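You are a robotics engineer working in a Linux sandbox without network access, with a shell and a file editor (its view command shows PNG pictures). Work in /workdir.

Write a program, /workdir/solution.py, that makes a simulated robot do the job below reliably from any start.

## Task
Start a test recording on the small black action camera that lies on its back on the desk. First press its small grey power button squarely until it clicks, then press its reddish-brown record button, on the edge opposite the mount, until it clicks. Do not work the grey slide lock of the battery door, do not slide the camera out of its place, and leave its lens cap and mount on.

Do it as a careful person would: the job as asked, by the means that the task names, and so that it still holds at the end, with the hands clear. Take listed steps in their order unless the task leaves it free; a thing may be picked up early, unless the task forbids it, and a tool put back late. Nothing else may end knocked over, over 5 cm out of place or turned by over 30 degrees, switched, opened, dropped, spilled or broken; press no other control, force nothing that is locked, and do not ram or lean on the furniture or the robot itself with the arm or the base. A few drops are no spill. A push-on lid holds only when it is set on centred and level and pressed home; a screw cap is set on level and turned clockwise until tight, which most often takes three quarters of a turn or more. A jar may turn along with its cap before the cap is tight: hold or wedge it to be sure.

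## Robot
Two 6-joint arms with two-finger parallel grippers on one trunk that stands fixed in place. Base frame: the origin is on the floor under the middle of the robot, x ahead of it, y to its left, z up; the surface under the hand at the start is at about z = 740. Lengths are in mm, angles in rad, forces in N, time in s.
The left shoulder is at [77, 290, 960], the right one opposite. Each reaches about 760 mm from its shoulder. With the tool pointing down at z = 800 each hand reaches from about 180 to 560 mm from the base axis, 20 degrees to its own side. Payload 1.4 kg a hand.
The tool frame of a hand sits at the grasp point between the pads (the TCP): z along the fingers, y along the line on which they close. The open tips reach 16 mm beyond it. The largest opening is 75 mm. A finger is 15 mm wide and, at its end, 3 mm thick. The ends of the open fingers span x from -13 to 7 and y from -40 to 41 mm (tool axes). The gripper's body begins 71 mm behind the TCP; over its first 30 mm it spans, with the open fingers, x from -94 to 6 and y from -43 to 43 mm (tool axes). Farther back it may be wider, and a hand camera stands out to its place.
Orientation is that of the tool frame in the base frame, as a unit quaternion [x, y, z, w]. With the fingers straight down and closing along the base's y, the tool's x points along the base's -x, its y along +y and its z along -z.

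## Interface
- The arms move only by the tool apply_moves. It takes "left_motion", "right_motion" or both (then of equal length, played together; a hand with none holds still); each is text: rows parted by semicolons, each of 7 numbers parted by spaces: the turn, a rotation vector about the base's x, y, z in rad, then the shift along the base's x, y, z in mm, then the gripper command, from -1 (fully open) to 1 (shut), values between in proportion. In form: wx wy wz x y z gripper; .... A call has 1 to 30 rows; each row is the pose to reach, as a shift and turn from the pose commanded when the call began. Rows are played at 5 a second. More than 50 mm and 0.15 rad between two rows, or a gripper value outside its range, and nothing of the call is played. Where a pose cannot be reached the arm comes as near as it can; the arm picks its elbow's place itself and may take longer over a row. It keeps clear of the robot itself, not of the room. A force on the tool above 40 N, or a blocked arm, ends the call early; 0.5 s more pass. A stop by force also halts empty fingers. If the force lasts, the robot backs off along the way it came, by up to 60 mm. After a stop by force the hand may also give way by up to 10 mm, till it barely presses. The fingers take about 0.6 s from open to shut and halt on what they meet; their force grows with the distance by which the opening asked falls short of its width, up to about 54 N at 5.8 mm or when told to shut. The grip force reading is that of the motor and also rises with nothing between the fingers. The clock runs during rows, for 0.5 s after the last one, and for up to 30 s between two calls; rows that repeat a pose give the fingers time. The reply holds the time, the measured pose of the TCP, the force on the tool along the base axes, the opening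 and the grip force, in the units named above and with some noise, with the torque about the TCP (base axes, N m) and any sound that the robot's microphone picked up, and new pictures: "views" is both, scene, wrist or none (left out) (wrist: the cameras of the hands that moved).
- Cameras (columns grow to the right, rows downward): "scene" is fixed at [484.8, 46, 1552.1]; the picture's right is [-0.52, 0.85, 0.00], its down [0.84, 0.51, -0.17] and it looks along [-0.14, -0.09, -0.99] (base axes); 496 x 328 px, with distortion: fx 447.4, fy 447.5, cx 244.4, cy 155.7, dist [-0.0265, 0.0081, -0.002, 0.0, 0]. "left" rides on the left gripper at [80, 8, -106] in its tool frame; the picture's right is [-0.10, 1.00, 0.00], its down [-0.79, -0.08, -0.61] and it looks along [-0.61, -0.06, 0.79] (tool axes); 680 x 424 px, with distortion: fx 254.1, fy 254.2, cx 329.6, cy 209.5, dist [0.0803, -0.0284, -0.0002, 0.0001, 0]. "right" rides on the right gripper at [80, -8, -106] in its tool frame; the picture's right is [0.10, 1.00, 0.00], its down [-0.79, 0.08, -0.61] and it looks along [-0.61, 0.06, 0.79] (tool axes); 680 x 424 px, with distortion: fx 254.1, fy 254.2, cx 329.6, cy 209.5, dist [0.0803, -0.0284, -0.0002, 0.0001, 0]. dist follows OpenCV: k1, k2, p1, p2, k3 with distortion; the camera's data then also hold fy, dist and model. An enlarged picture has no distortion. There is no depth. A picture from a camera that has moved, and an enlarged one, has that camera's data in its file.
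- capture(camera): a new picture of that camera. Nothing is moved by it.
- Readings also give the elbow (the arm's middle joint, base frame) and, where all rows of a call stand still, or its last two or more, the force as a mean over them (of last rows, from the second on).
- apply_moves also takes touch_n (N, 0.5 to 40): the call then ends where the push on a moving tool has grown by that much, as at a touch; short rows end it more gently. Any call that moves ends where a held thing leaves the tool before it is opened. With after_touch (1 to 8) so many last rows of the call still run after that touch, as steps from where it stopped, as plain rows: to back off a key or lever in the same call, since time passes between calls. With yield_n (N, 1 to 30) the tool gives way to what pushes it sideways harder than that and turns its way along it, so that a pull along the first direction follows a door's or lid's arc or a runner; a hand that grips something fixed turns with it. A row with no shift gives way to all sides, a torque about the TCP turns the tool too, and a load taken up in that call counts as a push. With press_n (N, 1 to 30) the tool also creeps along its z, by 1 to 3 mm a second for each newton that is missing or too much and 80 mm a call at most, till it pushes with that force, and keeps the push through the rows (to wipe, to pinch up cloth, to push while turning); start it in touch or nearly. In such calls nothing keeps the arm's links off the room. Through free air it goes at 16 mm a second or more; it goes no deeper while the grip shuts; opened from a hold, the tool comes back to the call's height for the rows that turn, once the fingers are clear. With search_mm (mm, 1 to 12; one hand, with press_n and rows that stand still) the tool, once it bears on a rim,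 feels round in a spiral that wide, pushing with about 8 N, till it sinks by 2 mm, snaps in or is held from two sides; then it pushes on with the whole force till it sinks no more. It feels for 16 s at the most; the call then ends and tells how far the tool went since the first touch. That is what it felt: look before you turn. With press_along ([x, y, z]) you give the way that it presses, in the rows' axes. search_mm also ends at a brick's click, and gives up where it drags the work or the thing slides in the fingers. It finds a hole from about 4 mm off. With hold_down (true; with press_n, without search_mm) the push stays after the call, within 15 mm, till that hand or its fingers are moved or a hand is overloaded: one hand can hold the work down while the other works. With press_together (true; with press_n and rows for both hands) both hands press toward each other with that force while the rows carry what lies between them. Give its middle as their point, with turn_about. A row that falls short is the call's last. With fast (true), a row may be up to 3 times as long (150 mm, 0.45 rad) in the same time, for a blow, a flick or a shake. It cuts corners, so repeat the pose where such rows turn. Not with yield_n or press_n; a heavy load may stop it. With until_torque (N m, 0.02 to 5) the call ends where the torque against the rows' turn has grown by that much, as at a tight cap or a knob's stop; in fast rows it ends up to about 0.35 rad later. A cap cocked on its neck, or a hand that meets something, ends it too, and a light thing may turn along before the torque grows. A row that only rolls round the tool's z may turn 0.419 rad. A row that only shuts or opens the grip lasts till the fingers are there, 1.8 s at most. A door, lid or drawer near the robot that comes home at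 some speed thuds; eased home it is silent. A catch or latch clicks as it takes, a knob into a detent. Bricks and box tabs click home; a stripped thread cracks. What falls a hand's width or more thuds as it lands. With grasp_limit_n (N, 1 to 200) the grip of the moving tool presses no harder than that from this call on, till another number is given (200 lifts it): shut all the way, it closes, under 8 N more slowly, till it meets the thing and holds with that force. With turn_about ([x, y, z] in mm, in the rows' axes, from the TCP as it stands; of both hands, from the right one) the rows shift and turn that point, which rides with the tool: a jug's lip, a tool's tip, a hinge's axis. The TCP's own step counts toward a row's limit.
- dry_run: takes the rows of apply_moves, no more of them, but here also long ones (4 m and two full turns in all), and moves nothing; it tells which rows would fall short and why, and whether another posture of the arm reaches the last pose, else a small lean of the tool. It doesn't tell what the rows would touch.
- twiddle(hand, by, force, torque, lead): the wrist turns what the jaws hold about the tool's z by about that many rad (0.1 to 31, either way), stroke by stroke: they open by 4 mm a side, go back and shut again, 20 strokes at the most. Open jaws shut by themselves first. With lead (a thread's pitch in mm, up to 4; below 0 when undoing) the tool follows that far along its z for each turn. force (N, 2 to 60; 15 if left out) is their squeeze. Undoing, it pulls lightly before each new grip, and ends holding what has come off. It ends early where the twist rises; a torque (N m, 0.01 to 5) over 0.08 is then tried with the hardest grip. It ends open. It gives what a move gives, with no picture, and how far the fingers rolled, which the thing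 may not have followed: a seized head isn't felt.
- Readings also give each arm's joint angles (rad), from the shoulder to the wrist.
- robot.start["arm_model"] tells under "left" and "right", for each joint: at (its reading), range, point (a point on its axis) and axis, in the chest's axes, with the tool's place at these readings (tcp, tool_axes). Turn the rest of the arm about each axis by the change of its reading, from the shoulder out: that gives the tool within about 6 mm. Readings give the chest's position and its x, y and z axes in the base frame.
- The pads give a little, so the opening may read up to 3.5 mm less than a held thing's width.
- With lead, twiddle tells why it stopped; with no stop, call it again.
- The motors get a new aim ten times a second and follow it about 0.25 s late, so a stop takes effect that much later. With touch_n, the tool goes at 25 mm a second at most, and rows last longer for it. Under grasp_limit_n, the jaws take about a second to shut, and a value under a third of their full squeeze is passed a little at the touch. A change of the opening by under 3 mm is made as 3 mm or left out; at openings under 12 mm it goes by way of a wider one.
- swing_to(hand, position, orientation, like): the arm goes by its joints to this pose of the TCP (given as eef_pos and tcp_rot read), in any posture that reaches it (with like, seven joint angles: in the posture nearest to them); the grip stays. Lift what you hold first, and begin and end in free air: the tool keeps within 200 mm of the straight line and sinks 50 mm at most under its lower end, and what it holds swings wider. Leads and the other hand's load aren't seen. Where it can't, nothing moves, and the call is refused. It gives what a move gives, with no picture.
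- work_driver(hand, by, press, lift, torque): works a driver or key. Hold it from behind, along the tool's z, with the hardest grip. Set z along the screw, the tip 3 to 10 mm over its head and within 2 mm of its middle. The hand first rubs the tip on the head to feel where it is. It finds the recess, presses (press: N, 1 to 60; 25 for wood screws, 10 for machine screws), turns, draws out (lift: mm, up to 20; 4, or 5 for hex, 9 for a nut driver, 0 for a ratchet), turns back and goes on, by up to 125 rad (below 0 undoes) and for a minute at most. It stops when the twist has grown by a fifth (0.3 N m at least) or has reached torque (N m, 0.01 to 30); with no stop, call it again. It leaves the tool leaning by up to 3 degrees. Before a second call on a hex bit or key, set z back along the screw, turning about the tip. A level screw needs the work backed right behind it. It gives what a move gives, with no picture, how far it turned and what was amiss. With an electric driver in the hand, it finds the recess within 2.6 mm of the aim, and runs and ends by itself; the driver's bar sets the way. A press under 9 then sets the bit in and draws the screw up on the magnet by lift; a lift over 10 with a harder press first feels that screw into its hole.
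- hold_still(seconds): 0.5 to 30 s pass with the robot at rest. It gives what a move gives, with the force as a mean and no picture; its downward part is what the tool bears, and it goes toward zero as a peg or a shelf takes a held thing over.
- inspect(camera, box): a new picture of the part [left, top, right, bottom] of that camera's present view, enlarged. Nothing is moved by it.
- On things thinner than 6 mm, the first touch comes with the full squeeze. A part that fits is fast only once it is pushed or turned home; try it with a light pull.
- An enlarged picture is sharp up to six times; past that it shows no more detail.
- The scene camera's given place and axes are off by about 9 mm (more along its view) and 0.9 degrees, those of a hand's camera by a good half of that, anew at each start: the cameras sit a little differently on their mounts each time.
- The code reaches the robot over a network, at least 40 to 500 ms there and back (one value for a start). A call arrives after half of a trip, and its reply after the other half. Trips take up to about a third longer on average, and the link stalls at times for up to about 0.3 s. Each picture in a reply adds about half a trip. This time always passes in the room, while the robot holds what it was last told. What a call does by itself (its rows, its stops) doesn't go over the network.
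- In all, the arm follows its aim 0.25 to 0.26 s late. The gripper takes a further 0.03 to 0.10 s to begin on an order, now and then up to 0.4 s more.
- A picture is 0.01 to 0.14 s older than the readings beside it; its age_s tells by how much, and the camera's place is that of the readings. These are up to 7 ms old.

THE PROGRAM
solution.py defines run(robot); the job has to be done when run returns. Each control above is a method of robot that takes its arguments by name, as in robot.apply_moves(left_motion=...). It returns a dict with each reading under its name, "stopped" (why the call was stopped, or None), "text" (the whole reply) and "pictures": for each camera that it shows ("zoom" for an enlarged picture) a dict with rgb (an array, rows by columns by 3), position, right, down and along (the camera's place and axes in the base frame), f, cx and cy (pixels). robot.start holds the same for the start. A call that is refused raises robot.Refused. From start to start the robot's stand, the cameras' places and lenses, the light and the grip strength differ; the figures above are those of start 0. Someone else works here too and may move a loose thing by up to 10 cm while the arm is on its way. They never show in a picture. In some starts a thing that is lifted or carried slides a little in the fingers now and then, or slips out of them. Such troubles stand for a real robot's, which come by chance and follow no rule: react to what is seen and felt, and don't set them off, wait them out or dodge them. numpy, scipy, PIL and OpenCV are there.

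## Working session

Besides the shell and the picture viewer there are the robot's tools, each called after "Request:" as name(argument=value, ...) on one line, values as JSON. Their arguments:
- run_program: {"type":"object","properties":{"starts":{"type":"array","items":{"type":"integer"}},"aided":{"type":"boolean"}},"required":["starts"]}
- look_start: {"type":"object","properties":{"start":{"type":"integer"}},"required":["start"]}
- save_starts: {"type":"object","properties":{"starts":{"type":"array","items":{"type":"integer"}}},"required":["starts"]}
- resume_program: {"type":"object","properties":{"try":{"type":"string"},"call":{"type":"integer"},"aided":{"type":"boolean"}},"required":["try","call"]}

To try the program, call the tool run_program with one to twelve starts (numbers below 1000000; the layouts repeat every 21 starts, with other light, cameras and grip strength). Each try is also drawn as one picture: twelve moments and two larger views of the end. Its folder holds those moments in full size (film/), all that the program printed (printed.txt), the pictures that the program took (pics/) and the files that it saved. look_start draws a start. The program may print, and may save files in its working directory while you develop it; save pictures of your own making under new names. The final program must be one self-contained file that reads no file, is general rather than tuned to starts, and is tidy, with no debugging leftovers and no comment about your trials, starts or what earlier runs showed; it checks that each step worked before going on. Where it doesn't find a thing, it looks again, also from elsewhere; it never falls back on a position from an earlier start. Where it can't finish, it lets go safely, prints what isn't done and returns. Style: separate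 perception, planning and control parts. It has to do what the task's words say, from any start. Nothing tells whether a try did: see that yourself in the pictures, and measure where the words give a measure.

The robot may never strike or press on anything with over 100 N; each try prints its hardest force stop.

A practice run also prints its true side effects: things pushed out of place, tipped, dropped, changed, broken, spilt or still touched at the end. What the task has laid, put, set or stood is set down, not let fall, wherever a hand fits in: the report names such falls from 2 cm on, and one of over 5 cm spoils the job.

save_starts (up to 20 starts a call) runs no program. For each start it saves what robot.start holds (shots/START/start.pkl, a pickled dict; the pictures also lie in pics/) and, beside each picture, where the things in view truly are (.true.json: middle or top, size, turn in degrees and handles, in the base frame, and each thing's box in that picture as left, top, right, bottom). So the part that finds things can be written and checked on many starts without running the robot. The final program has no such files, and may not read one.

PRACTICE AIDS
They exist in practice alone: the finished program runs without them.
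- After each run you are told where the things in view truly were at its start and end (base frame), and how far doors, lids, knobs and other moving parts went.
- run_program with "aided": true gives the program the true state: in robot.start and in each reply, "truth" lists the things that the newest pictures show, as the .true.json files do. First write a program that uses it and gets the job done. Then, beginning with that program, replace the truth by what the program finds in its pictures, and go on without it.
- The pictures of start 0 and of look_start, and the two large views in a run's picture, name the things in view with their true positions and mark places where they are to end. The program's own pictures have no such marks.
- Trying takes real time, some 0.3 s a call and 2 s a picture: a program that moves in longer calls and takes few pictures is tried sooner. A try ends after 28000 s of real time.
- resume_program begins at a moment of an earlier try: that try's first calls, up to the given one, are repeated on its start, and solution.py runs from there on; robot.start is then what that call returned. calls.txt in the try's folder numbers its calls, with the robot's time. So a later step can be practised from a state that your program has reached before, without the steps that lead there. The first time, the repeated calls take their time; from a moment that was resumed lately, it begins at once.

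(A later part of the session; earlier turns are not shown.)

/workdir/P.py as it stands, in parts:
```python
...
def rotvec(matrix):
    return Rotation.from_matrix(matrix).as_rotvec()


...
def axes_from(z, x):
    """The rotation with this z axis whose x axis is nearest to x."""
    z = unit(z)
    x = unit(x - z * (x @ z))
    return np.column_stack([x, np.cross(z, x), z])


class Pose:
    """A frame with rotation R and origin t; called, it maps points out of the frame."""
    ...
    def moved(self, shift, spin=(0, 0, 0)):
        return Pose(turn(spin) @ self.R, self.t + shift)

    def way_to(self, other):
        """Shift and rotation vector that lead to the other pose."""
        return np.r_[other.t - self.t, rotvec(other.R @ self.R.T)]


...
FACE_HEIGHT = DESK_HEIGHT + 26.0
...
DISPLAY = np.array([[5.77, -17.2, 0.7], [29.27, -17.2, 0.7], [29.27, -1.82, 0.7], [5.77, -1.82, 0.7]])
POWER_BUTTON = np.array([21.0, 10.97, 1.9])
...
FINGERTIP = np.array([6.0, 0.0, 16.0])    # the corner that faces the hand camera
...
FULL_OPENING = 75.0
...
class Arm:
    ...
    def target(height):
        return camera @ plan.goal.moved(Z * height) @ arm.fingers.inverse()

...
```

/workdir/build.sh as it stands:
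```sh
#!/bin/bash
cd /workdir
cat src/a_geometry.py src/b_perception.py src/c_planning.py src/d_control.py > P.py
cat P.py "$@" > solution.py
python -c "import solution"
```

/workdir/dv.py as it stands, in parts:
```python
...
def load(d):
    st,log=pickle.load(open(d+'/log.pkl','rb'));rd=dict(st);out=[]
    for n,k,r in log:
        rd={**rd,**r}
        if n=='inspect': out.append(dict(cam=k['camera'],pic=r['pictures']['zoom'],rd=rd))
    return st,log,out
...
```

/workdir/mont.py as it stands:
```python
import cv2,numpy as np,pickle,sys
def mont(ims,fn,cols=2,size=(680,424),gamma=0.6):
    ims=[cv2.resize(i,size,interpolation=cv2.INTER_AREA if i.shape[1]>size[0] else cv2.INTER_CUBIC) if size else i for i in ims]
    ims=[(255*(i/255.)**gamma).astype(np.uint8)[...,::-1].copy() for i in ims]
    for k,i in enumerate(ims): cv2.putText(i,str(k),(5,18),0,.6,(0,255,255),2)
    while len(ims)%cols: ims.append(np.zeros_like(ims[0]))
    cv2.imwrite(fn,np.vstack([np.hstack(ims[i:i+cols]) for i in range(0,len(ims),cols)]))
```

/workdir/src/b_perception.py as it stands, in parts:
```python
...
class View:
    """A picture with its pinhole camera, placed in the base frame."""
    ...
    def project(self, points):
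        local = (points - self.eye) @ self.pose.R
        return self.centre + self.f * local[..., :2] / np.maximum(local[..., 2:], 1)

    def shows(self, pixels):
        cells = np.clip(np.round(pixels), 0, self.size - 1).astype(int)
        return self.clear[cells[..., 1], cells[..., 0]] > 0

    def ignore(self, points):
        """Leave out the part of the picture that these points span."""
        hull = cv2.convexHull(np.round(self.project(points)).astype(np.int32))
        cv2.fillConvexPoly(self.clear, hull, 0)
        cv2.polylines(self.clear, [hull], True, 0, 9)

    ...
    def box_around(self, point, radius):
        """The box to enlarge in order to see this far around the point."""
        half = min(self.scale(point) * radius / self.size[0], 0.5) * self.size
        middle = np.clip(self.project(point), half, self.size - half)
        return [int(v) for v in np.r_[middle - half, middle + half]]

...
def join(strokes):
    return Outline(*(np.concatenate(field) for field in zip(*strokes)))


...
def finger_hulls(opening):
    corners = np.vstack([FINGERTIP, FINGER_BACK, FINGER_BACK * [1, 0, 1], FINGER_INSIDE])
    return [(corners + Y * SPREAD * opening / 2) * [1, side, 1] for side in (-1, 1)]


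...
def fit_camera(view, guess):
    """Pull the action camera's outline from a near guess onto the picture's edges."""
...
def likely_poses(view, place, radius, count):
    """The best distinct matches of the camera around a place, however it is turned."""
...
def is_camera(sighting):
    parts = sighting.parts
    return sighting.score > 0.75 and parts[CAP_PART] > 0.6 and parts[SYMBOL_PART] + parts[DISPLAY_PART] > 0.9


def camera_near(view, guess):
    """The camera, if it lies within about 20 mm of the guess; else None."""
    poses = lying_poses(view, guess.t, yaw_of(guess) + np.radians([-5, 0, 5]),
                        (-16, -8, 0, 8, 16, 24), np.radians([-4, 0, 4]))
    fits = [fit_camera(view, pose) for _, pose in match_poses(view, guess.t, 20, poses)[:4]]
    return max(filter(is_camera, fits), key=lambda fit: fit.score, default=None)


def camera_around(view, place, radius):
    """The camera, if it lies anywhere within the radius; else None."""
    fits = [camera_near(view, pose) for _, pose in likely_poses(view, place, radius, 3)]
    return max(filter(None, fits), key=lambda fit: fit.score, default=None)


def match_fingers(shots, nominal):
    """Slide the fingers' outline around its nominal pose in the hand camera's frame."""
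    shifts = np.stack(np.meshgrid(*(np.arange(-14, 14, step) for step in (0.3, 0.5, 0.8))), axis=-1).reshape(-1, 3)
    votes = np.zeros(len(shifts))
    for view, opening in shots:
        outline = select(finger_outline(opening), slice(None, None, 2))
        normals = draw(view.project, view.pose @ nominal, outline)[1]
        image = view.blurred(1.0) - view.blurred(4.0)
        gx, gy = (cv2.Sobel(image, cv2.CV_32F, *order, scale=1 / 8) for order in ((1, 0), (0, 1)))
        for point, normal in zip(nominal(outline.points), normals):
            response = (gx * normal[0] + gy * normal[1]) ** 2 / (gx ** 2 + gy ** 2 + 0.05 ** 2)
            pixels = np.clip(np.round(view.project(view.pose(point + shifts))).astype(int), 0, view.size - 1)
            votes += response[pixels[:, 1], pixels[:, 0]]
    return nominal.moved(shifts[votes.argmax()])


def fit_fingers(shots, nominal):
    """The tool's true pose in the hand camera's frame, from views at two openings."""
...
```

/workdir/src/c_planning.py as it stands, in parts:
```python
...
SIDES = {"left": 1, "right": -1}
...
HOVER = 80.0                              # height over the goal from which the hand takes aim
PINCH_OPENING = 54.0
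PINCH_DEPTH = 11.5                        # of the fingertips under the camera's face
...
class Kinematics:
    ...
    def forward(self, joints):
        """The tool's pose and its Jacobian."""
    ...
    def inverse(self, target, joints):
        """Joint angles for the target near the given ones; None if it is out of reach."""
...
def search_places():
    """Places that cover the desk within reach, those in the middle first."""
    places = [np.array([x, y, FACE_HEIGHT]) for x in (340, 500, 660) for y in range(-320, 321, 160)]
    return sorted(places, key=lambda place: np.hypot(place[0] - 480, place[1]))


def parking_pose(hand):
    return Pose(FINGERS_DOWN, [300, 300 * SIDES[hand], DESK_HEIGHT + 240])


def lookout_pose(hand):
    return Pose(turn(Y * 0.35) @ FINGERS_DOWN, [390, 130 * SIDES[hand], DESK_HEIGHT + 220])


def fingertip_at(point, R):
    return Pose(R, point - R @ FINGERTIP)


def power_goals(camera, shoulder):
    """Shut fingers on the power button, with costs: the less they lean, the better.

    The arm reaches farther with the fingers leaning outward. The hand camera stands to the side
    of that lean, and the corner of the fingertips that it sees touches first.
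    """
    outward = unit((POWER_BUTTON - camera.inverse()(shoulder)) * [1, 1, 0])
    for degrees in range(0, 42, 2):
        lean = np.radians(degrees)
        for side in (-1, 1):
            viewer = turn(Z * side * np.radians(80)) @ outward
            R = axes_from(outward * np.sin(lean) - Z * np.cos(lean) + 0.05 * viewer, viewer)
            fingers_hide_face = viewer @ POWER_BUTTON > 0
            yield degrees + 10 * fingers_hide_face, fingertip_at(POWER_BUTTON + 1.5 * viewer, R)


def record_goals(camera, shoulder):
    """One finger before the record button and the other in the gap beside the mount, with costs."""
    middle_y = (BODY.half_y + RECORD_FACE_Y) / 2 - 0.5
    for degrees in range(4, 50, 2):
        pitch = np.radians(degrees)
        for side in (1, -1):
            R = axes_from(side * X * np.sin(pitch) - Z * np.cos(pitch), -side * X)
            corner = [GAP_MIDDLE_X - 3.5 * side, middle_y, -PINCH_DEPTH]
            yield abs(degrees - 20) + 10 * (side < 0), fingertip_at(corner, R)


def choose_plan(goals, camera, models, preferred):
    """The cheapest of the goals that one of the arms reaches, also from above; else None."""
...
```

```bash
cd /workdir/src && python - <<'EOF'
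p='c_planning.py';s=open(p).read()
s=s.replace('''Z * np.cos(lean) + 0.05 * viewer, viewer)
''','''Z * np.cos(lean) - 0.05 * viewer, viewer)
            corner = POWER_BUTTON + viewer + min(10 * lean, 1.5) * outward
''')
s=s.replace('fingertip_at(POWER_BUTTON + 1.5 * viewer, R)','fingertip_at(corner, R)')
open(p,'w').write(s)
p='b_perception.py';s=open(p).read()
s=s.replace('np.arange(-14, 14, step) for step in (0.3, 0.5, 0.8)','np.arange(-18, 18, step) for step in (0.35, 0.6, 1.0)')
s=s.rstrip('\n')+'''


def display_image(view, camera):
    """The part of the display that the lens cap never hides, as if seen from straight above."""
    grid = np.meshgrid(np.arange(DISPLAY[2, 0] - 1, 12, -0.2), np.arange(DISPLAY[0, 1] + 1, DISPLAY[2, 1] - 1, 0.2), DISPLAY[0, 2])
    pixels = view.project(camera(np.dstack(grid))).astype(np.float32)
    return cv2.GaussianBlur(cv2.remap(view.grey, pixels, None, cv2.INTER_LINEAR), (0, 0), 1.5)


def is_lit(display):
    return np.percentile(display, 97) > 1.4 * np.percentile(display, 25)


def same_text(display, other):
    glyphs, other_glyphs = (image - image.mean(axis=1, keepdims=True) for image in (display, other))
    return cv2.matchTemplate(glyphs, other_glyphs[5:-5, 5:-5], cv2.TM_CCOEFF_NORMED).max() > 0.7


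'''
open(p,'w').write(s)
EOF
cat > d_control.py <<'EOF'
# ---------------------------------------------------------------------------------------
# Control
# ---------------------------------------------------------------------------------------

# The joints are soft: each trails its aim by its friction, and gives under a load.
JOINT_LAG = np.array([3, 12, 8, 3, 5, 4]) * 1e-3
JOINT_STIFFNESS = np.array([80, 80, 80, 20, 15, 15]) * 1e3      # N mm per rad
SHOULDER = 1
SMOOTH_JOINTS = [0, SHOULDER, 3]          # the elbow moves in jerks, so fine steps leave it still
PRESS_FORCES = (1, 2, 3, 4.5, 6.5, 9, 12, 16, 21, 27)
PINCH_FORCES = (5, 8, 12, 17, 23, 30)
ATTEMPTS = 6


class Setback(Exception):
    """A step did not work; the job goes on from a safe place."""


class Link:
    """Passes calls to the robot, keeps its latest readings and listens for clicks."""

    def __init__(self, robot):
        self.robot, self.readings, self.clicked = robot, dict(robot.start), False

    def call(self, control, **arguments):
        reply = getattr(self.robot, control)(**arguments)
        self.readings.update(reply)
        self.clicked |= "click" in reply["text"]
        return reply


class Eye:
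    """One of the robot's cameras; carrier() gives the pose of what it rides on."""

    def __init__(self, link, name, carrier=lambda: Pose(np.eye(3), np.zeros(3))):
        self.link, self.name, self.carrier = link, name, carrier
        self.lens = View(link.robot.start["pictures"][name])
        self.mount = carrier().inverse() @ self.lens.pose

    def as_at_start(self, point):
        return (self.lens.pose @ (self.carrier() @ self.mount).inverse())(point)

    def faces(self, point):
        return self.lens.shows(self.lens.project(self.as_at_start(point)))

    def look_at(self, point, radius):
        box = self.lens.box_around(self.as_at_start(point), radius)
        return View(self.link.call("inspect", camera=self.name, box=box)["pictures"]["zoom"])

    def scan(self):
        """The action camera's pose, from enlarged pictures of the desk; None if it is not seen."""
        for place in search_places():
            if any(self.faces(place + 80 * way) for way in (X, -X, Y, -Y)):
                score, guess = likely_poses(self.look_at(place, 230), place, 110, 1)[0]
                seen = score > 0.3 and camera_around(self.look_at(guess.t, 100), guess.t, 30)
                if seen:
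                    return seen.pose
        return None


class Arm:
    def __init__(self, link, hand):
        start = link.robot.start
        self.link, self.hand = link, hand
        self.model = Kinematics(start["arm_model"][hand], Pose(np.transpose(start["chest axes"]), start["chest position"]))
        self.eye = Eye(link, hand, lambda: self.pose)
        self.aim, self.aim_known = self.pose, True      # rows count from the commanded pose
        self.opening = FULL_OPENING
        self.finger_offset = None                       # the tool as seen, in the tool's frame as read

    def read(self, name):
        return np.array(self.link.readings[f"{self.hand}_{name}"])

    @property
    def pose(self):
        return Pose(Rotation.from_quat(self.read("tcp_rot")).as_matrix(), self.read("eef_pos"))

    @property
    def fingers(self):
        return self.pose @ self.finger_offset

    def jacobians(self):
        """Of the tool's pose, and of the fingertip's place."""
        of_tool = self.model.forward(self.read("joint angles")[self.model.free])[1]
        return of_tool, of_tool[:3] + np.cross(of_tool[3:].T, self.pose.R @ FINGERTIP).T

    def go(self, *waypoints, stride=30, rest=1, **options):
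        """Command the tool along straight lines through the waypoints."""
        poses = [self.aim]
        for waypoint in waypoints:
            begin, way = poses[-1], poses[-1].way_to(waypoint)
            count = int(max(np.linalg.norm(way[:3]) / stride, np.linalg.norm(way[3:]) / 0.13)) + 1
            poses += [begin.moved(way[:3] * k / count, way[3:] * k / count) for k in range(1, count + 1)]
        poses = poses[1:] + poses[-1:] * rest
        grip = 1 - 2 * self.opening / FULL_OPENING
        for first in range(0, len(poses), 30):
            part = poses[first:first + 30]
            rows = [np.r_[np.roll(self.aim.way_to(pose), 3), grip] for pose in part]
            text = ";".join(" ".join(f"{value:.5f}" for value in row) for row in rows)
            stopped = self.link.call("apply_moves", **{self.hand + "_motion": text}, **options)["stopped"]
            if stopped:
                self.aim, self.aim_known = self.pose, False
                raise Setback(f"the {self.hand} arm was stopped: {stopped}")
            self.aim = part[-1]

    def set_opening(self, opening, force=200):
        self.opening = opening
        self.go(self.aim, rest=5, grasp_limit_n=force)

    def park(self):
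        parking = parking_pose(self.hand)
        if np.linalg.norm(self.aim.way_to(parking)) > 0.1:
            self.go(parking)
        if not self.aim_known:
            self.link.call("swing_to", hand=self.hand, position=parking.t.tolist(),
                           orientation=Rotation.from_matrix(parking.R).as_quat().tolist(),
                           like=self.read("joint angles").tolist())
            self.aim_known = True

    def reach(self, target):
        """Move straight to the target: take up each joint's lag first, and keep ahead by it."""
        jacobian, pose = self.jacobians()[0], self.pose
        lead = jacobian @ np.clip(np.linalg.solve(jacobian, pose.way_to(target)), -JOINT_LAG, JOINT_LAG)
        self.go(pose.moved(lead[:3], lead[3:]), target.moved(lead[:3], lead[3:]), stride=10)

    def lead_by(self, angles):
        """Put each joint's aim this far ahead of where the joint stands."""
        way = self.jacobians()[0] @ angles
        self.go(self.pose.moved(way[:3], way[3:]), stride=8)

    def creep(self, shift):
        """Shift the fingertip by a few mm. A joint that sticks is led farther each time."""
        of_tool, of_tip = self.jacobians()
        steps = np.zeros(6)
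        steps[SMOOTH_JOINTS] = np.linalg.solve(of_tip[:, SMOOTH_JOINTS], shift)
        lead, way = np.linalg.solve(of_tool, self.pose.way_to(self.aim)), np.sign(steps)
        needed = np.abs(steps) * np.linalg.norm(of_tip, axis=0) > 0.25
        moving = steps + way * np.clip(way * lead, JOINT_LAG, JOINT_LAG + 0.015)
        self.lead_by(np.where(needed, moving, np.clip(lead, -JOINT_LAG / 3, JOINT_LAG / 3)))

    def push(self, force):
        """Bear on what the fingertip touches with this force vector."""
        angles = self.jacobians()[1].T @ force / JOINT_STIFFNESS
        angles[SHOULDER] += np.sign(angles[SHOULDER]) * JOINT_LAG[SHOULDER]
        self.lead_by(angles)

    def measure_fingers(self):
        shots = []
        for opening in (FULL_OPENING, 0):
            self.set_opening(opening)
            shots.append((self.eye.look_at(self.pose(5 * Z), 62), opening))
        seen = fit_fingers(shots, self.eye.mount.inverse())
        if seen.score > 0.7:
            self.finger_offset = self.eye.mount @ seen.pose
        return self.finger_offset is not None

    def look_past_fingers(self, point, radius):
        view = self.eye.look_at(point, radius)
        for hull in finger_hulls(self.read("width")):
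            view.ignore(self.fingers(hull))
        return view


class Job:
    def __init__(self, robot):
        self.link = Link(robot)
        self.arms = {hand: Arm(self.link, hand) for hand in SIDES}
        self.scene = Eye(self.link, "scene")
        self.arm = self.goal = None       # of the button that is being worked
        self.camera = self.view = None    # the action camera's pose, and the view that showed it
        self.power_tried = self.on = self.recording = False
        self.standby = None               # the display before the record button was pressed

    def search(self):
        """Find the action camera from above the scene, else through each hand's camera."""
        for arm in self.arms.values():
            arm.park()
        self.camera = self.scene.scan()
        for hand, arm in self.arms.items():
            if self.camera is None:
                self.arm = arm
                arm.go(lookout_pose(hand))
                self.camera = arm.eye.scan()
                if self.camera is None:
                    arm.park()
        if self.camera is None:
            raise Setback("the camera is not to be seen")

    def take_aim(self, goals, opening):
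        """Hover over the goal with the camera in view, following it if it has been moved."""
        for _ in range(4):
            if self.camera is None:
                self.search()
            expected, self.camera = self.camera, None
            models = {hand: arm.model for hand, arm in self.arms.items()}
            plan = choose_plan(goals, expected, models, self.arm and self.arm.hand)
            if plan is None:
                raise Setback("the camera is out of reach")
            if self.arm and self.arm.hand != plan.hand:
                self.arm.park()
            self.arm, self.goal = self.arms[plan.hand], plan.goal
            self.arm.go(expected @ self.goal.moved(Z * HOVER))
            self.know_fingers()
            if self.arm.opening != opening:
                self.arm.set_opening(opening)
            view = self.arm.look_past_fingers(expected.t, 140)
            seen = camera_around(view, expected.t, 120)
            if seen:
                self.camera = seen.pose
                way = expected.way_to(seen.pose)
                if np.linalg.norm(way[:2]) < 40 and abs(way[5]) < 0.25:
                    return self.reach(HOVER - 15)
        raise Setback("the hand finds the camera in no steady place")

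    def know_fingers(self):
        """Measure the fingers once, before another background if they do not stand out."""
        spot = self.arm.aim
        for shift in (0 * Z, -60 * X + 20 * Z, -120 * X + 40 * Z):
            if self.arm.finger_offset is not None:
                break
            self.arm.go(spot.moved(shift))
            if self.arm.measure_fingers():
                self.arm.go(spot)
        if self.arm.finger_offset is None:
            raise Setback("the fingers are not to be made out")

    def track(self):
        """Look at the camera again, which is to be about where it last was."""
        self.view = self.arm.look_past_fingers(self.camera.t, 65)
        seen = fit_camera(self.view, self.camera)
        if not is_camera(seen):
            seen = camera_near(self.view, self.camera)
        if seen is None:
            raise Setback("the camera is no longer where it was")
        self.camera = seen.pose

    def offset(self):
        """From its goal to the fingertip, in the camera's frame."""
        return (self.camera.inverse() @ self.arm.fingers)(FINGERTIP) - self.goal(FINGERTIP)

    def reach(self, height):
        self.arm.reach(self.camera @ self.goal.moved(Z * height) @ self.arm.finger_offset.inverse())
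        self.track()

    def lower(self, height, tolerance, lowest):
        """Creep down to this height over the goal, and to within the tolerance of its x and y.

        The shoulder is never asked to reverse, so each sideways step also sinks a little.
        """
        for _ in range(14):
            offset = self.offset()
            aside, above = offset[:2], offset[2] - height
            if above < 1.2 and np.all(np.abs(aside) < tolerance):
                return
            if offset[2] < lowest or np.any(np.abs(aside) > 1.5 * np.array(tolerance) + 0.4 * (offset[2] - lowest)):
                break
            drop = max(min(above, max(5, 0.5 * above)), 0.5 * np.linalg.norm(aside))
            self.arm.creep(self.camera.R @ -np.r_[aside, drop])
            self.track()
        raise Setback("the fingers did not get to their place")

    def display(self):
        return display_image(self.view, self.camera)

    def press_power(self):
        self.reach(42)
        self.reach(28)
        self.lower(4, (1.5, 1.5), lowest=0.5)
        self.lower(0, (2.5, 2.5), lowest=-2)
        self.power_tried, self.link.clicked = True, False
        for force in PRESS_FORCES:
            if is_lit(self.display()):
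                break
            offset = self.offset()
            if np.linalg.norm(offset[:2]) > 4 or offset[2] < -3.5:
                raise Setback("the fingertip has left the power button")
            self.arm.push(-force * self.camera.R[:, 2])
            if self.link.clicked:
                break
            self.track()
        self.reach(HOVER - 15)

    def pinch_record(self):
        self.reach(PINCH_DEPTH + 40)
        self.reach(PINCH_DEPTH + 28)
        self.lower(PINCH_DEPTH + 4, (2.5, 1.3), lowest=PINCH_DEPTH - 1)
        self.lower(0, (3.5, 3), lowest=-4)
        self.link.clicked = False
        for force in PINCH_FORCES:
            self.arm.set_opening(0, force)
            if self.link.clicked:
                break
        self.arm.set_opening(PINCH_OPENING)
        self.reach(HOVER - 15)

    def switch_on(self):
        self.take_aim(power_goals, 0)
        if not (self.power_tried and is_lit(self.display())):
            self.press_power()
        self.on = is_lit(self.display())
        if not self.on:
            raise Setback("the display stays dark")

    def shows_recording(self):
        """Whether the display has left the text that it showed on standby."""
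        display = self.display()
        if not is_lit(display):
            self.on, self.standby = False, None
            raise Setback("the display has gone dark")
        if self.standby is None:
            self.standby = display
        return not same_text(display, self.standby)

    def start_recording(self):
        self.take_aim(record_goals, PINCH_OPENING)
        if not self.shows_recording():
            self.pinch_record()
        self.recording = self.shows_recording()
        if not self.recording:
            raise Setback("the display still shows standby")

    def withdraw(self):
        """Let go, rise clear of the camera and park."""
        arm = self.arm
        if arm is None:
            return
        if arm.opening == 0 and arm.read("width") > 10:
            arm.set_opening(PINCH_OPENING)
        rise = FACE_HEIGHT + HOVER - arm.pose.t[2]
        if rise > 0:
            arm.reach(arm.pose.moved(Z * rise))
        arm.park()

    def carry_out(self):
        for _ in range(ATTEMPTS):
            try:
                self.withdraw()
                if not self.on:
                    self.switch_on()
                self.start_recording()
                return
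            except (Setback, self.link.robot.Refused) as setback:
                print("Setback:", setback)


def run(robot):
    job = Job(robot)
    try:
        job.carry_out()
    finally:
        for _ in range(3):
            try:
                job.withdraw()
                break
            except (Setback, robot.Refused) as setback:
                print("Setback:", setback)
    if job.recording:
        print("Done: the camera is on and recording.")
    elif job.on:
        print("Not done: the camera is on, but no recording was started.")
    else:
        print("Not done: the camera was not switched on, and no recording was started.")
EOF
cat > z_dev.py <<'EOF'


np.set_printoptions(suppress=True, precision=1, linewidth=200)
_lines = []
def _wrap(cls, name, after):
    f = getattr(cls, name)
    def g(self, *a, **k):
        r = f(self, *a, **k); after(self, r, *a); return r
    setattr(cls, name, g)
def _tr(j, r):
    a = j.arm; tool = j.camera.inverse() @ a.fingers
    f = fit_camera(j.view, j.camera); d = j.display()
    _lines.append(f"tip {j.offset()} rot {np.degrees(j.goal.way_to(tool)[3:])} {f.score:.2f} {np.array(f.parts)} F {a.read('contact_force')} lead {1e3 * np.linalg.solve(a.jacobians()[0], a.pose.way_to(a.aim))} lit {np.percentile(d, 97) / np.percentile(d, 25):.2f}"
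        + ("" if j.standby is None else " ncc %.2f" % cv2.matchTemplate(d - d.mean(1, keepdims=True), (j.standby - j.standby.mean(1, keepdims=True))[5:-5, 5:-5], cv2.TM_CCOEFF_NORMED).max()))
_wrap(Job, "track", _tr)
_wrap(Job, "search", lambda j, r: _lines.append(f"SEARCH {j.camera.t}"))
_wrap(Job, "lower", lambda j, r, *a: _lines.append(f"LOWERED {a[0]} {j.offset()}"))
_wrap(Job, "take_aim", lambda j, r, *a: _lines.append(f"AIM {j.arm.hand} {np.degrees(np.arccos(-j.goal.R[2, 2])):.0f} {j.camera.t}"))
_wrap(Arm, "measure_fingers", lambda a, r: _lines.append(f"FINGERS {r and a.finger_offset.t} {r and np.degrees(rotvec(a.finger_offset.R))}"))
_wrap(Arm, "push", lambda a, r, f: _lines.append(f"PUSH {np.linalg.norm(f):.1f} F {a.read('contact_force')} click {a.link.clicked}"))
_wrap(Arm, "set_opening", lambda a, r, *x: len(x) > 1 and _lines.append(f"PINCH {x[1]} w {a.read('width')} f {a.read('finger_force')} click {a.link.clicked}"))
_run = run
def run(robot):
    import pickle, traceback
    log = []
    class Proxy:
        start = robot.start
        Refused = robot.Refused
        def __getattr__(self, name):
            def call(**kw):
                r = getattr(robot, name)(**kw)
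                log.append((name, kw, r))
                if r.get("heard"): _lines.append("HEARD " + str(r["heard"]))
                return r
            return call
    try:
        _run(Proxy())
    except Exception:
        traceback.print_exc()
    pickle.dump((robot.start, log), open("log.pkl", "wb"))
    open("trace.txt", "w").write("\n".join(_lines) + "\n"); _lines.clear()
EOF
cd .. && ./build.sh src/z_dev.py
```

```text
(no output)
```

Request:
run_program(starts=[2,3,4])

```text
start 2: the program ran to its end; ended at 68 s after 55 calls; force stops 0; side effects: none; picture: runs/011_start2/film.png
truly, at the start (base frame, mm): black lens cap middle [533.0, 26.0, 771.0], turned -3.0 degrees; black storage case zip middle [620.0, -245.0, 767.0], slid to 0.0 (shut 104.0, open 0.0); action camera middle [549.0, 34.0, 757.0], turned -3.0 degrees; fitted adhesive base middle [552.0, 88.0, 758.0], turned -6.0 degrees; mount buckle middle [553.0, 81.0, 757.0], turned to 0.0 degrees (shut 0.0, open 50.0); tilting camera mount middle [551.0, 66.0, 756.0], turned -3.0 degrees; mount thumb screw middle [574.0, 68.0, 757.0], turned to 0.0 degrees (shut 0.0, open 180.0); housing buckle middle [695.0, -131.0, 757.0], turned to 0.0 degrees (shut 0.0, open -50.0); housing thumb screw middle [700.0, -105.0, 757.0], turned to 0.0 degrees (shut 0.0, open 180.0); black storage case middle [693.0, -284.0, 758.0], turned -80.0 degrees; contents leaflet middle [714.0, -227.0, 740.0], its own corners [[662.0, -189.0, 740.0], [661.0, -263.0, 740.0], [766.0, -264.0, 740.0], [767.0, -190.0, 741.0]], 100% lying open; steel pin middle [701.0, -322.0, 747.0], turned -70.0 degrees; grey lens cloth middle [728.0, -122.0, 741.0], its own corners [[678.0, -53.0, 741.0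], [672.0, -186.0, 743.0], [777.0, -191.0, 742.0], [784.0, -57.0, 741.0]], 100% lying open; clear cloth sleeve middle [728.0, -117.0, 741.0]; clear dive housing middle [732.0, -112.0, 764.0], turned -78.0 degrees; housing latch middle [731.0, -69.0, 754.0], turned to -0.0 degrees (shut 0.0, open 80.0)
truly, at the end (base frame, mm): camera power button middle [571.0, 42.0, 768.0], slid to -0.0 (shut 0.0, open 1.0); camera record button middle [565.0, 9.0, 752.0], slid to -0.0 (shut 0.0, open 1.0); black storage case zip middle [620.0, -245.0, 767.0], slid to 0.0 (shut 104.0, open 0.0); fitted adhesive base middle [552.0, 87.0, 758.0], turned -6.0 degrees; mount buckle middle [553.0, 81.0, 757.0], turned to 0.0 degrees (shut 0.0, open 50.0); parcel scale tare button middle [634.0, 365.0, 759.0], slid to -0.0 (shut 0.0, open 2.0); tilting camera mount middle [551.0, 66.0, 756.0], turned -3.0 degrees; black lens cap middle [534.0, 25.0, 771.0], turned -3.0 degrees; mount thumb screw middle [574.0, 67.0, 757.0], turned to 0.0 degrees (shut 0.0, open 180.0); action camera middle [549.0, 33.0, 757.0], turned -3.0 degrees; battery door slide lock middle [583.0, 41.0, 766.0], slid to 0.0 (shut 0.0, open 5.0)
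truly, parts that move: black storage case zip slides from 104 (shut) to 0 (open) mm: 0 at the start, 0 to 0 on the way, 0 at the end; mount buckle turns from 0 (shut) to 50 (open) degrees: 0 at the start, 0 to 0 on the way, 0 at the end; mount thumb screw turns from 0 (shut) to 180 (open) degrees: 0 at the start, 0 to 0 on the way, 0 at the end; housing buckle turns from 0 (shut) to -50 (open) degrees: 0 at the start, 0 to 0 on the way, 0 at the end; housing thumb screw turns from 0 (shut) to 180 (open) degrees: 0 at the start, 0 to 0 on the way, 0 at the end; housing latch turns from 0 (shut) to 80 (open) degrees: -0 at the start, -0 to -0 on the way, -0 at the end; parcel scale tare button slides from 0 (shut) to 2 (open) mm: -0 at the start, -0 to -0 on the way, -0 at the end; camera power button slides from 0 (shut) to 1 (open) mm: -0 at the start, -0 to 0.4 on the way, -0 at the end
Done: the camera is on and recording.

start 3: the program ran to its end; ended at 67 s after 55 calls; force stops 0; side effects: none; picture: runs/011_start3/film.png
truly, at the start (base frame, mm): camera power button middle [520.0, 42.0, 768.0], slid to -0.0 (shut 0.0, open 1.0); camera record button middle [515.0, 9.0, 752.0], slid to -0.0 (shut 0.0, open 1.0); fitted adhesive base middle [502.0, 88.0, 758.0], turned -6.0 degrees; mount buckle middle [503.0, 81.0, 757.0], turned to 0.0 degrees (shut 0.0, open 50.0); black lens cap middle [483.0, 26.0, 771.0], turned -3.0 degrees; tilting camera mount middle [501.0, 66.0, 756.0], turned -3.0 degrees; action camera middle [499.0, 34.0, 757.0], turned -3.0 degrees; mount thumb screw middle [524.0, 68.0, 757.0], turned to 0.0 degrees (shut 0.0, open 180.0); camera battery door middle [533.0, 31.0, 754.0], turned to 0.2 degrees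 (shut 0.0, open 90.0); black storage case zip middle [570.0, -245.0, 767.0], slid to 0.0 (shut 104.0, open 0.0); blue storage case zip middle [635.0, 107.0, 766.0], slid to 104.0 (shut 104.0, open 0.0); housing buckle middle [645.0, -131.0, 757.0], turned to 0.0 degrees (shut 0.0, open -50.0); parcel scale tare button middle [584.0, 365.0, 759.0], slid to -0.0 (shut 0.0, open 2.0); housing thumb screw middle [650.0, -105.0, 757.0], turned to 0.0 degrees (shut 0.0, open 180.0); black storage case middle [643.0, -284.0, 758.0], turned -80.0 degrees; blue storage case lid middle [704.0, 154.0, 799.0], turned to -0.0 degrees (shut 0.0, open 180.0)
truly, at the end (base frame, mm): camera power button middle [520.0, 42.0, 768.0], slid to -0.0 (shut 0.0, open 1.0); camera record button middle [515.0, 9.0, 752.0], slid to -0.0 (shut 0.0, open 1.0); black storage case zip middle [570.0, -245.0, 767.0], slid to 0.0 (shut 104.0, open 0.0); parcel scale tare button middle [584.0, 365.0, 759.0], slid to -0.0 (shut 0.0, open 2.0); fitted adhesive base middle [501.0, 87.0, 758.0], turned -6.0 degrees; mount buckle middle [503.0, 81.0, 757.0], turned to 0.0 degrees (shut 0.0, open 50.0); tilting camera mount middle [500.0, 66.0, 756.0], turned -3.0 degrees; black lens cap middle [483.0, 26.0, 771.0], turned -3.0 degrees; mount thumb screw middle [524.0, 67.0, 757.0], turned to 0.0 degrees (shut 0.0, open 180.0); action camera middle [499.0, 34.0, 757.0], turned -3.0 degrees; battery door slide lock middle [533.0, 41.0, 766.0], slid to 0.0 (shut 0.0, open 5.0); black storage case middle [643.0, -284.0, 758.0], turned -80.0 degrees; steel pin middle [651.0, -322.0, 747.0], turned -70.0 degrees; camera battery door middle [533.0, 31.0, 754.0], turned to 0.2 degrees (shut 0.0, open 90.0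); contents leaflet middle [664.0, -227.0, 740.0], its own corners [[612.0, -189.0, 740.0], [611.0, -263.0, 740.0], [716.0, -264.0, 740.0], [717.0, -190.0, 741.0]], 100% lying open; blue storage case zip middle [635.0, 107.0, 766.0], slid to 104.0 (shut 104.0, open 0.0)
truly, parts that move: camera power button slides from 0 (shut) to 1 (open) mm: -0 at the start, -0 to -0 on the way, -0 at the end; camera record button slides from 0 (shut) to 1 (open) mm: -0 at the start, -0 to 1.2 on the way, -0 at the end; mount buckle turns from 0 (shut) to 50 (open) degrees: 0 at the start, 0 to 0 on the way, 0 at the end; mount thumb screw turns from 0 (shut) to 180 (open) degrees: 0 at the start, 0 to 0 on the way, 0 at the end; camera battery door turns from 0 (shut) to 90 (open) degrees: 0.2 at the start, 0.2 to 0.2 on the way, 0.2 at the end; black storage case zip slides from 104 (shut) to 0 (open) mm: 0 at the start, 0 to 0 on the way, 0 at the end; blue storage case zip slides from 104 (shut) to 0 (open) mm: 104 at the start, 104 to 104 on the way, 104 at the end; housing buckle turns from 0 (shut) to -50 (open) degrees: 0 at the start, 0 to 0 on the way, 0 at the end
Done: the camera is on and recording.

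start 4: the program ran to its end; ended at 63 s after 54 calls; force stops 0; side effects: none; picture: runs/011_start4/film.png
truly, at the start (base frame, mm): camera power button middle [570.0, 92.0, 768.0], slid to -0.0 (shut 0.0, open 1.0); black lens cap middle [533.0, 76.0, 771.0], turned -3.0 degrees; fitted adhesive base middle [552.0, 138.0, 758.0], turned -6.0 degrees; mount buckle middle [553.0, 131.0, 757.0], turned to 0.0 degrees (shut 0.0, open 50.0); tilting camera mount middle [551.0, 116.0, 756.0], turned -3.0 degrees; action camera middle [549.0, 84.0, 757.0], turned -3.0 degrees; mount thumb screw middle [574.0, 118.0, 757.0], turned to 0.0 degrees (shut 0.0, open 180.0); blue storage case zip middle [685.0, 157.0, 766.0], slid to 104.0 (shut 104.0, open 0.0); parcel scale tare button middle [634.0, 415.0, 759.0], slid to -0.0 (shut 0.0, open 2.0); blue storage case lid middle [754.0, 204.0, 799.0], turned to -0.0 degrees (shut 0.0, open 180.0); blue storage case middle [753.0, 204.0, 758.0], turned -94.0 degrees
truly, at the end (base frame, mm): camera power button middle [570.0, 93.0, 768.0], slid to -0.0 (shut 0.0, open 1.0); camera record button middle [565.0, 60.0, 752.0], slid to -0.0 (shut 0.0, open 1.0); fitted adhesive base middle [551.0, 138.0, 758.0], turned -5.0 degrees; mount buckle middle [552.0, 132.0, 757.0], turned to 0.0 degrees (shut 0.0, open 50.0); tilting camera mount middle [550.0, 117.0, 756.0], turned -2.0 degrees; black lens cap middle [533.0, 76.0, 771.0], turned -2.0 degrees; action camera middle [549.0, 84.0, 757.0], turned -2.0 degrees; mount thumb screw middle [573.0, 119.0, 757.0], turned to 0.0 degrees (shut 0.0, open 180.0); black storage case zip middle [620.0, -195.0, 767.0], slid to 0.0 (shut 104.0, open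 0.0); battery door slide lock middle [583.0, 92.0, 766.0], slid to 0.0 (shut 0.0, open 5.0); parcel scale tare button middle [634.0, 415.0, 759.0], slid to -0.0 (shut 0.0, open 2.0)
truly, parts that move: camera power button slides from 0 (shut) to 1 (open) mm: -0 at the start, -0 to 0.9 on the way, -0 at the end; mount buckle turns from 0 (shut) to 50 (open) degrees: 0 at the start, 0 to 0 on the way, 0 at the end; mount thumb screw turns from 0 (shut) to 180 (open) degrees: 0 at the start, 0 to 0 on the way, 0 at the end; blue storage case zip slides from 104 (shut) to 0 (open) mm: 104 at the start, 104 to 104 on the way, 104 at the end; parcel scale tare button slides from 0 (shut) to 2 (open) mm: -0 at the start, -0 to -0 on the way, -0 at the end; blue storage case lid turns from 0 (shut) to 180 (open) degrees: -0 at the start, -0 to -0 on the way, -0 at the end; black storage case zip slides from 104 (shut) to 0 (open) mm: 0 at the start, 0 to 0 on the way, 0 at the end; camera record button slides from 0 (shut) to 1 (open) mm: -0 at the start, -0 to -0 on the way, -0 at the end
Done: the camera is on and recording.
```

```bash
cd /workdir && cat runs/011_start3/trace.txt | cut -c1-190; grep -v '^tip' runs/011_start4/trace.txt runs/011_start2/trace.txt | cut -d: -f2-; cat > disp.py <<'EOF'
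import sys,pickle
from mont import *
ims=[]
for d in sys.argv[1:]:
    st,log=pickle.load(open(d+'/log.pkl','rb'));last=None;want=False
    for n,k,r in log:
        if 'click' in r['text']: ims.append(last);want=True
        if n=='inspect':
            last=r['pictures']['zoom']['rgb']
            if want: ims.append(last);want=False
mont(ims,'pics/z.png',cols=4,size=(400,250))
EOF
python disp.py runs/011_start{2,3,4}
```

```text
SEARCH [490.4  18.8 762.9]
FINGERS [ 2.9 -4.5 -7.5] [0.1 0.8 0.2]
tip [-2.3 -2.2 62.2] rot [0.  0.6 0.1] 0.97 [1.  1.  0.9 1.  1. ] F [ 6.7 -4.5  1. ] lead [ -3.6 -12.1  -0.5  -2.4   5.8  -8.1] lit 1.03
AIM left 10 [502.4  20.7 778.1]
tip [ 1.   1.  42.9] rot [-0.2 -0.1 -0. ] 0.97 [1.  1.  0.9 1.  1. ] F [-0.9  0.2  0.5] lead [-0.6  8.3 -0.5  0.4  4.1 -1.5] lit 1.03
tip [ 0.2  0.  29.6] rot [ 0.1  0.1 -0.2] 0.96 [1.  1.  0.9 1.  1. ] F [-0.4 -0.2  2. ] lead [  2.1  10.9  14.4 -10.6   4.6   5.5] lit 1.03
tip [ 0.9  0.5 13.8] rot [ 0.4  1.  -0.1] 0.97 [1.  1.  0.9 1.  1. ] F [-6.6  3.6  0.3] lead [  0.    5.1   5.  -11.2   2.2   1.5] lit 1.03
tip [ 2.8 -0.8 10.3] rot [0.2 0.7 0. ] 0.97 [1.  1.  0.9 1.  1. ] F [0.2 0.2 1. ] lead [ 0.3 14.8 -0.1  1.4  0.7 -0. ] lit 1.03
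tip [0.8 0.3 4.9] rot [ 0.5  1.2 -0.1] 0.97 [1.  1.  0.9 1.  1. ] F [2.3 0.  1.6] lead [ 1.3 16.9 -5.7  9.1  1.3  3. ] lit 1.03
LOWERED 4 [0.8 0.3 4.9]
tip [-0.2  0.1 -0.3] rot [ 0.9  1.6 -0. ] 0.96 [1.  0.6 0.9 1.  1. ] F [-5.1  2.6  2.2] lead [ 1.1 15.6 -0.8 -5.8  1.5 -1.4] lit 2.80
LOWERED 0 [-0.2  0.1 -0.3]
tip [-1.   0.5 62. ] rot [ 0.   0.3 -0.1] 0.97 [1.  1.  0.9 1.  1. ] F [-0.8 -0.3 -2.4] lead [  1.9 -20.5   3.7  -4.5  -4.2   5.5] lit 2.88
tip [-3.7 -1.9 61.8] rot [-0.  -0.  -0.1] 0.93 [0.7 1.  1.  1.  1. ] F [ 4.6 -3.6 -0.3] lead [ -3.9 -12.9  -3.3  -1.1   3.1  -8.9] lit 2.76
AIM left 22 [495.5  20.9 775.9]
tip [-2.   0.7 49.7] rot [0.6 0.6 0.2] 0.93 [0.8 1.  1.  1.  1. ] F [-3.8  2.5  0. ] lead [-4.2 10.6 -5.9 -7.5 -3.7 -7.5] lit 2.76 ncc 0.99
tip [-0.9 -0.  39.5] rot [-0.3  0.2  0.2] 0.95 [0.8 1.  1.  1.  1. ] F [ 0.9 -1.3  0.9] lead [-2.6  4.4  5.6 -6.  -1.2 -7.9] lit 2.63 ncc 0.99
tip [ 0.1 -0.  26.8] rot [-0.3  0.4  0.4] 0.97 [0.9 1.  1.  1.  1. ] F [-3.1  1.5  0. ] lead [-3.5 14.8 -7.5  1.2 -2.4 -2.1] lit 2.72 ncc 1.00
tip [-0.3  0.6 20.2] rot [-0.3  0.3  0.4] 0.98 [1. 1. 1. 1. 1.] F [-6.4  4.5  1.2] lead [ -3.4  18.5 -13.7   5.5  -2.2  -1. ] lit 2.79 ncc 1.00
tip [ 1.5 -0.9 17.1] rot [-0.5  0.   0.6] 0.99 [1. 1. 1. 1. 1.] F [-0.4 -0.2  1.1] lead [-1.8 18.3  1.8 -2.6 -2.6 -3.1] lit 2.84 ncc 0.99
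tip [-1.3  0.4 12.5] rot [-0.2  0.5  0.5] 0.96 [1.  1.  0.9 1.  1. ] F [ 0.7 -0.2  1.2] lead [-2.1 18.6 -8.7  9.1 -1.4  0.1] lit 2.83 ncc 0.99
LOWERED 15.5 [-1.3  0.4 12.5]
tip [-3.8  1.4  1.9] rot [0.1 1.3 0.5] 0.95 [1.  1.  0.8 1.  1. ] F [-4.7  2.7  0.4] lead [-3.  12.7 -6.5 -9.9 -1.8 -0.6] lit 2.88 ncc 0.97
tip [ 1.7 -2.   0.2] rot [-0.6  0.2  0.7] 0.95 [1.  1.  0.8 1.  1. ] F [ 5.5 -4.8 -0.5] lead [-4.2 10.2  1.1 -5.2 -3.  -3.5] lit 2.91 ncc 0.93
LOWERED 0 [ 1.7 -2.   0.2]
HEARD click
PINCH 5 w 46.2 f 8.3 click True
tip [-0.8  1.3 59.9] rot [ 0.5  0.3 -0.1] 0.93 [0.8 1.  0.9 1.  1. ] F [ 2.8 -2.2 -1.6] lead [  2.4  -6.9 -32.6  26.3   7.6  -4.2] lit 2.72 ncc 0.20
SEARCH [548.   72.5 770.4]
FINGERS [-8.1 -2.6  5.1] [0.2 1.3 0.4]
AIM left 14 [561.8  78.1 771.4]
LOWERED 4 [-0.6 -0.5  2.7]
LOWERED 0 [-1.  -0.  -0.2]
HEARD click
PUSH 1.0 F [ 2.3 -0.3  2.2] click True
AIM left 24 [562.2  65.8 775.3]
LOWERED 15.5 [ 1.1  0.5 14. ]
LOWERED 0 [-0.8  0.4  0.2]
HEARD click
PINCH 5 w 46.0 f 5.7 click True
SEARCH [557.5  29.7 760.1]
FINGERS [-8.8 -0.7 -3.8] [ 0.7  0.8 -0.4]
AIM left 18 [547.9  41.8 769.6]
LOWERED 4 [-1.3  0.6  4.5]
HEARD click
LOWERED 0 [-2.4  0.5 -0.6]
AIM left 32 [554.1  34.  773. ]
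LOWERED 15.5 [ 1.7  0.  16.3]
LOWERED 0 [-0.8  0.6 -0.1]
HEARD click
PINCH 5 w 46.2 f 5.2 click True
```

View /workdir/pics/z.png

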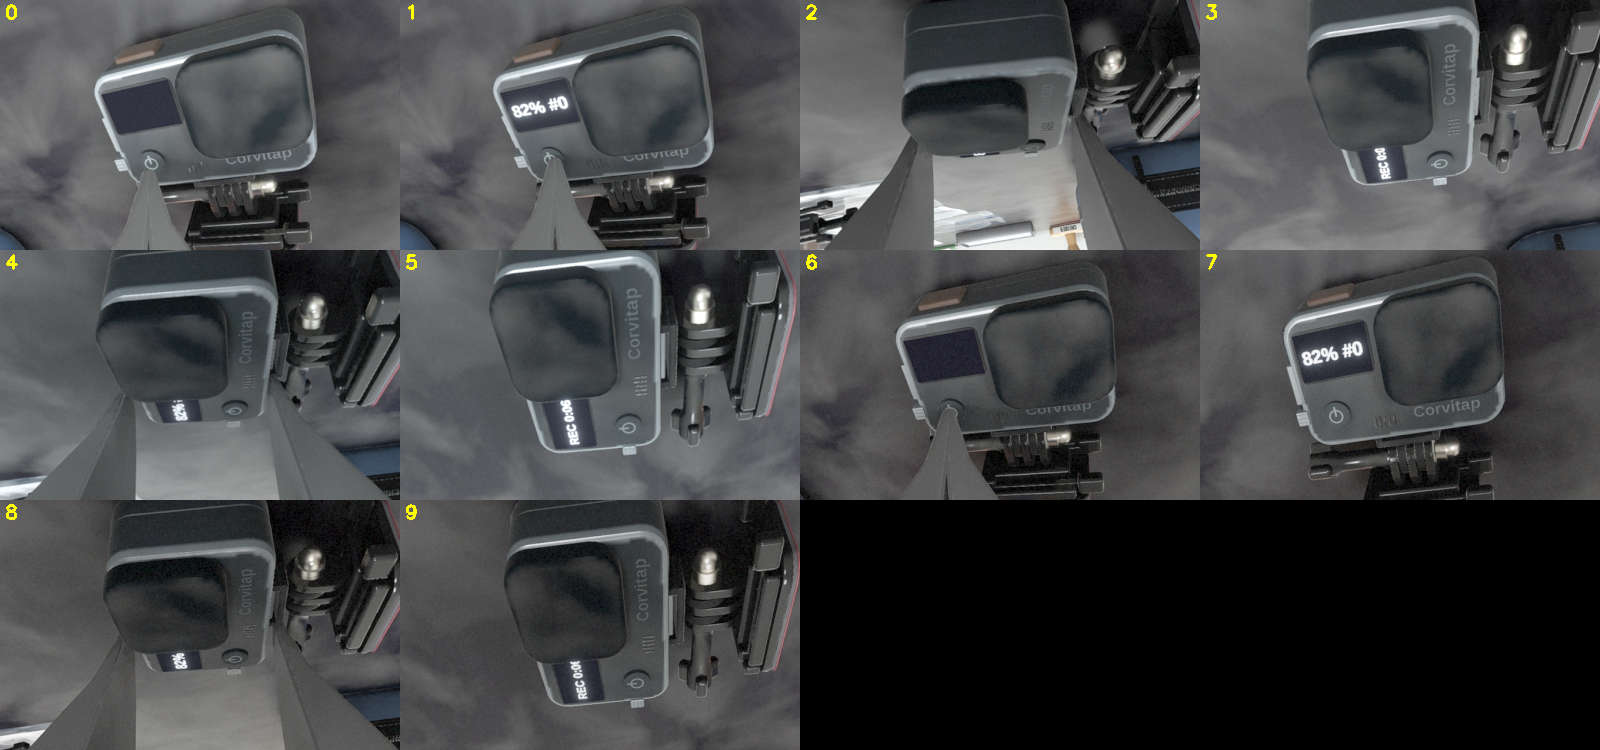

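```bash
cd /workdir && cat > src/x_creep.py <<'EOF'


def run(robot):
    import pickle
    np.set_printoptions(suppress=True, precision=1, linewidth=200)
    link = Link(robot)
    arm = Arm(link, "left"); Arm(link, "right").park()
    R = axes_from([.45, 0, -1], -X)
    rng = np.random.default_rng(3)
    data = []
    def creep(shift, rule, stride, tag):
        of_tool, of_tip = arm.jacobians()
        steps = np.zeros(6)
        js = SMOOTH_JOINTS
        steps[js] = np.linalg.solve(of_tip[:, js], shift)
        lead, way = np.linalg.solve(of_tool, arm.pose.way_to(arm.aim)), np.sign(steps)
        needed = np.abs(steps) * np.linalg.norm(of_tip, axis=0) > 0.25
        rest = np.clip(lead, -JOINT_LAG / 3, JOINT_LAG / 3)
        if rule == "A": moving = steps + way * np.clip(way * lead, JOINT_LAG, JOINT_LAG + 0.015)
        else: moving = way * np.maximum(np.abs(steps) + JOINT_LAG, way * lead + np.minimum(np.abs(steps), 0.003))
        if rule == "C": rest = np.clip(lead, -JOINT_LAG * 1.5, JOINT_LAG * 1.5)
        new = np.where(needed, moving, rest)
        p0 = arm.pose; w = of_tool @ new
        arm.go(p0.moved(w[:3], w[3:]), stride=stride)
        data.append(dict(tag=tag, shift=shift, steps=steps, lead=lead, new=new, moved=np.linalg.solve(of_tool, p0.way_to(arm.pose)),
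                         tip=arm.pose(FINGERTIP) - p0(FINGERTIP)))
    for rep in range(4):
        for rule in "ABC":
            for stride in (10, 1.5):
                base = Pose(R, [500 + rng.uniform(0, 40), 30 + rng.uniform(0, 50), 860])
                arm.go(base.moved(Z * 25)); arm.reach(base)
                goal = base(FINGERTIP)
                for drop in (10, 8, 5, 5, 3, 3, 1.5, 1.5, 1.5):
                    off = arm.pose(FINGERTIP) - goal
                    creep(-np.r_[off[:2], max(drop, .5 * np.linalg.norm(off[:2]))], rule, stride, (rule, stride))
    pickle.dump(data, open("creep.pkl", "wb"))
EOF
./build.sh src/x_creep.py
```

```text
(no output)
```

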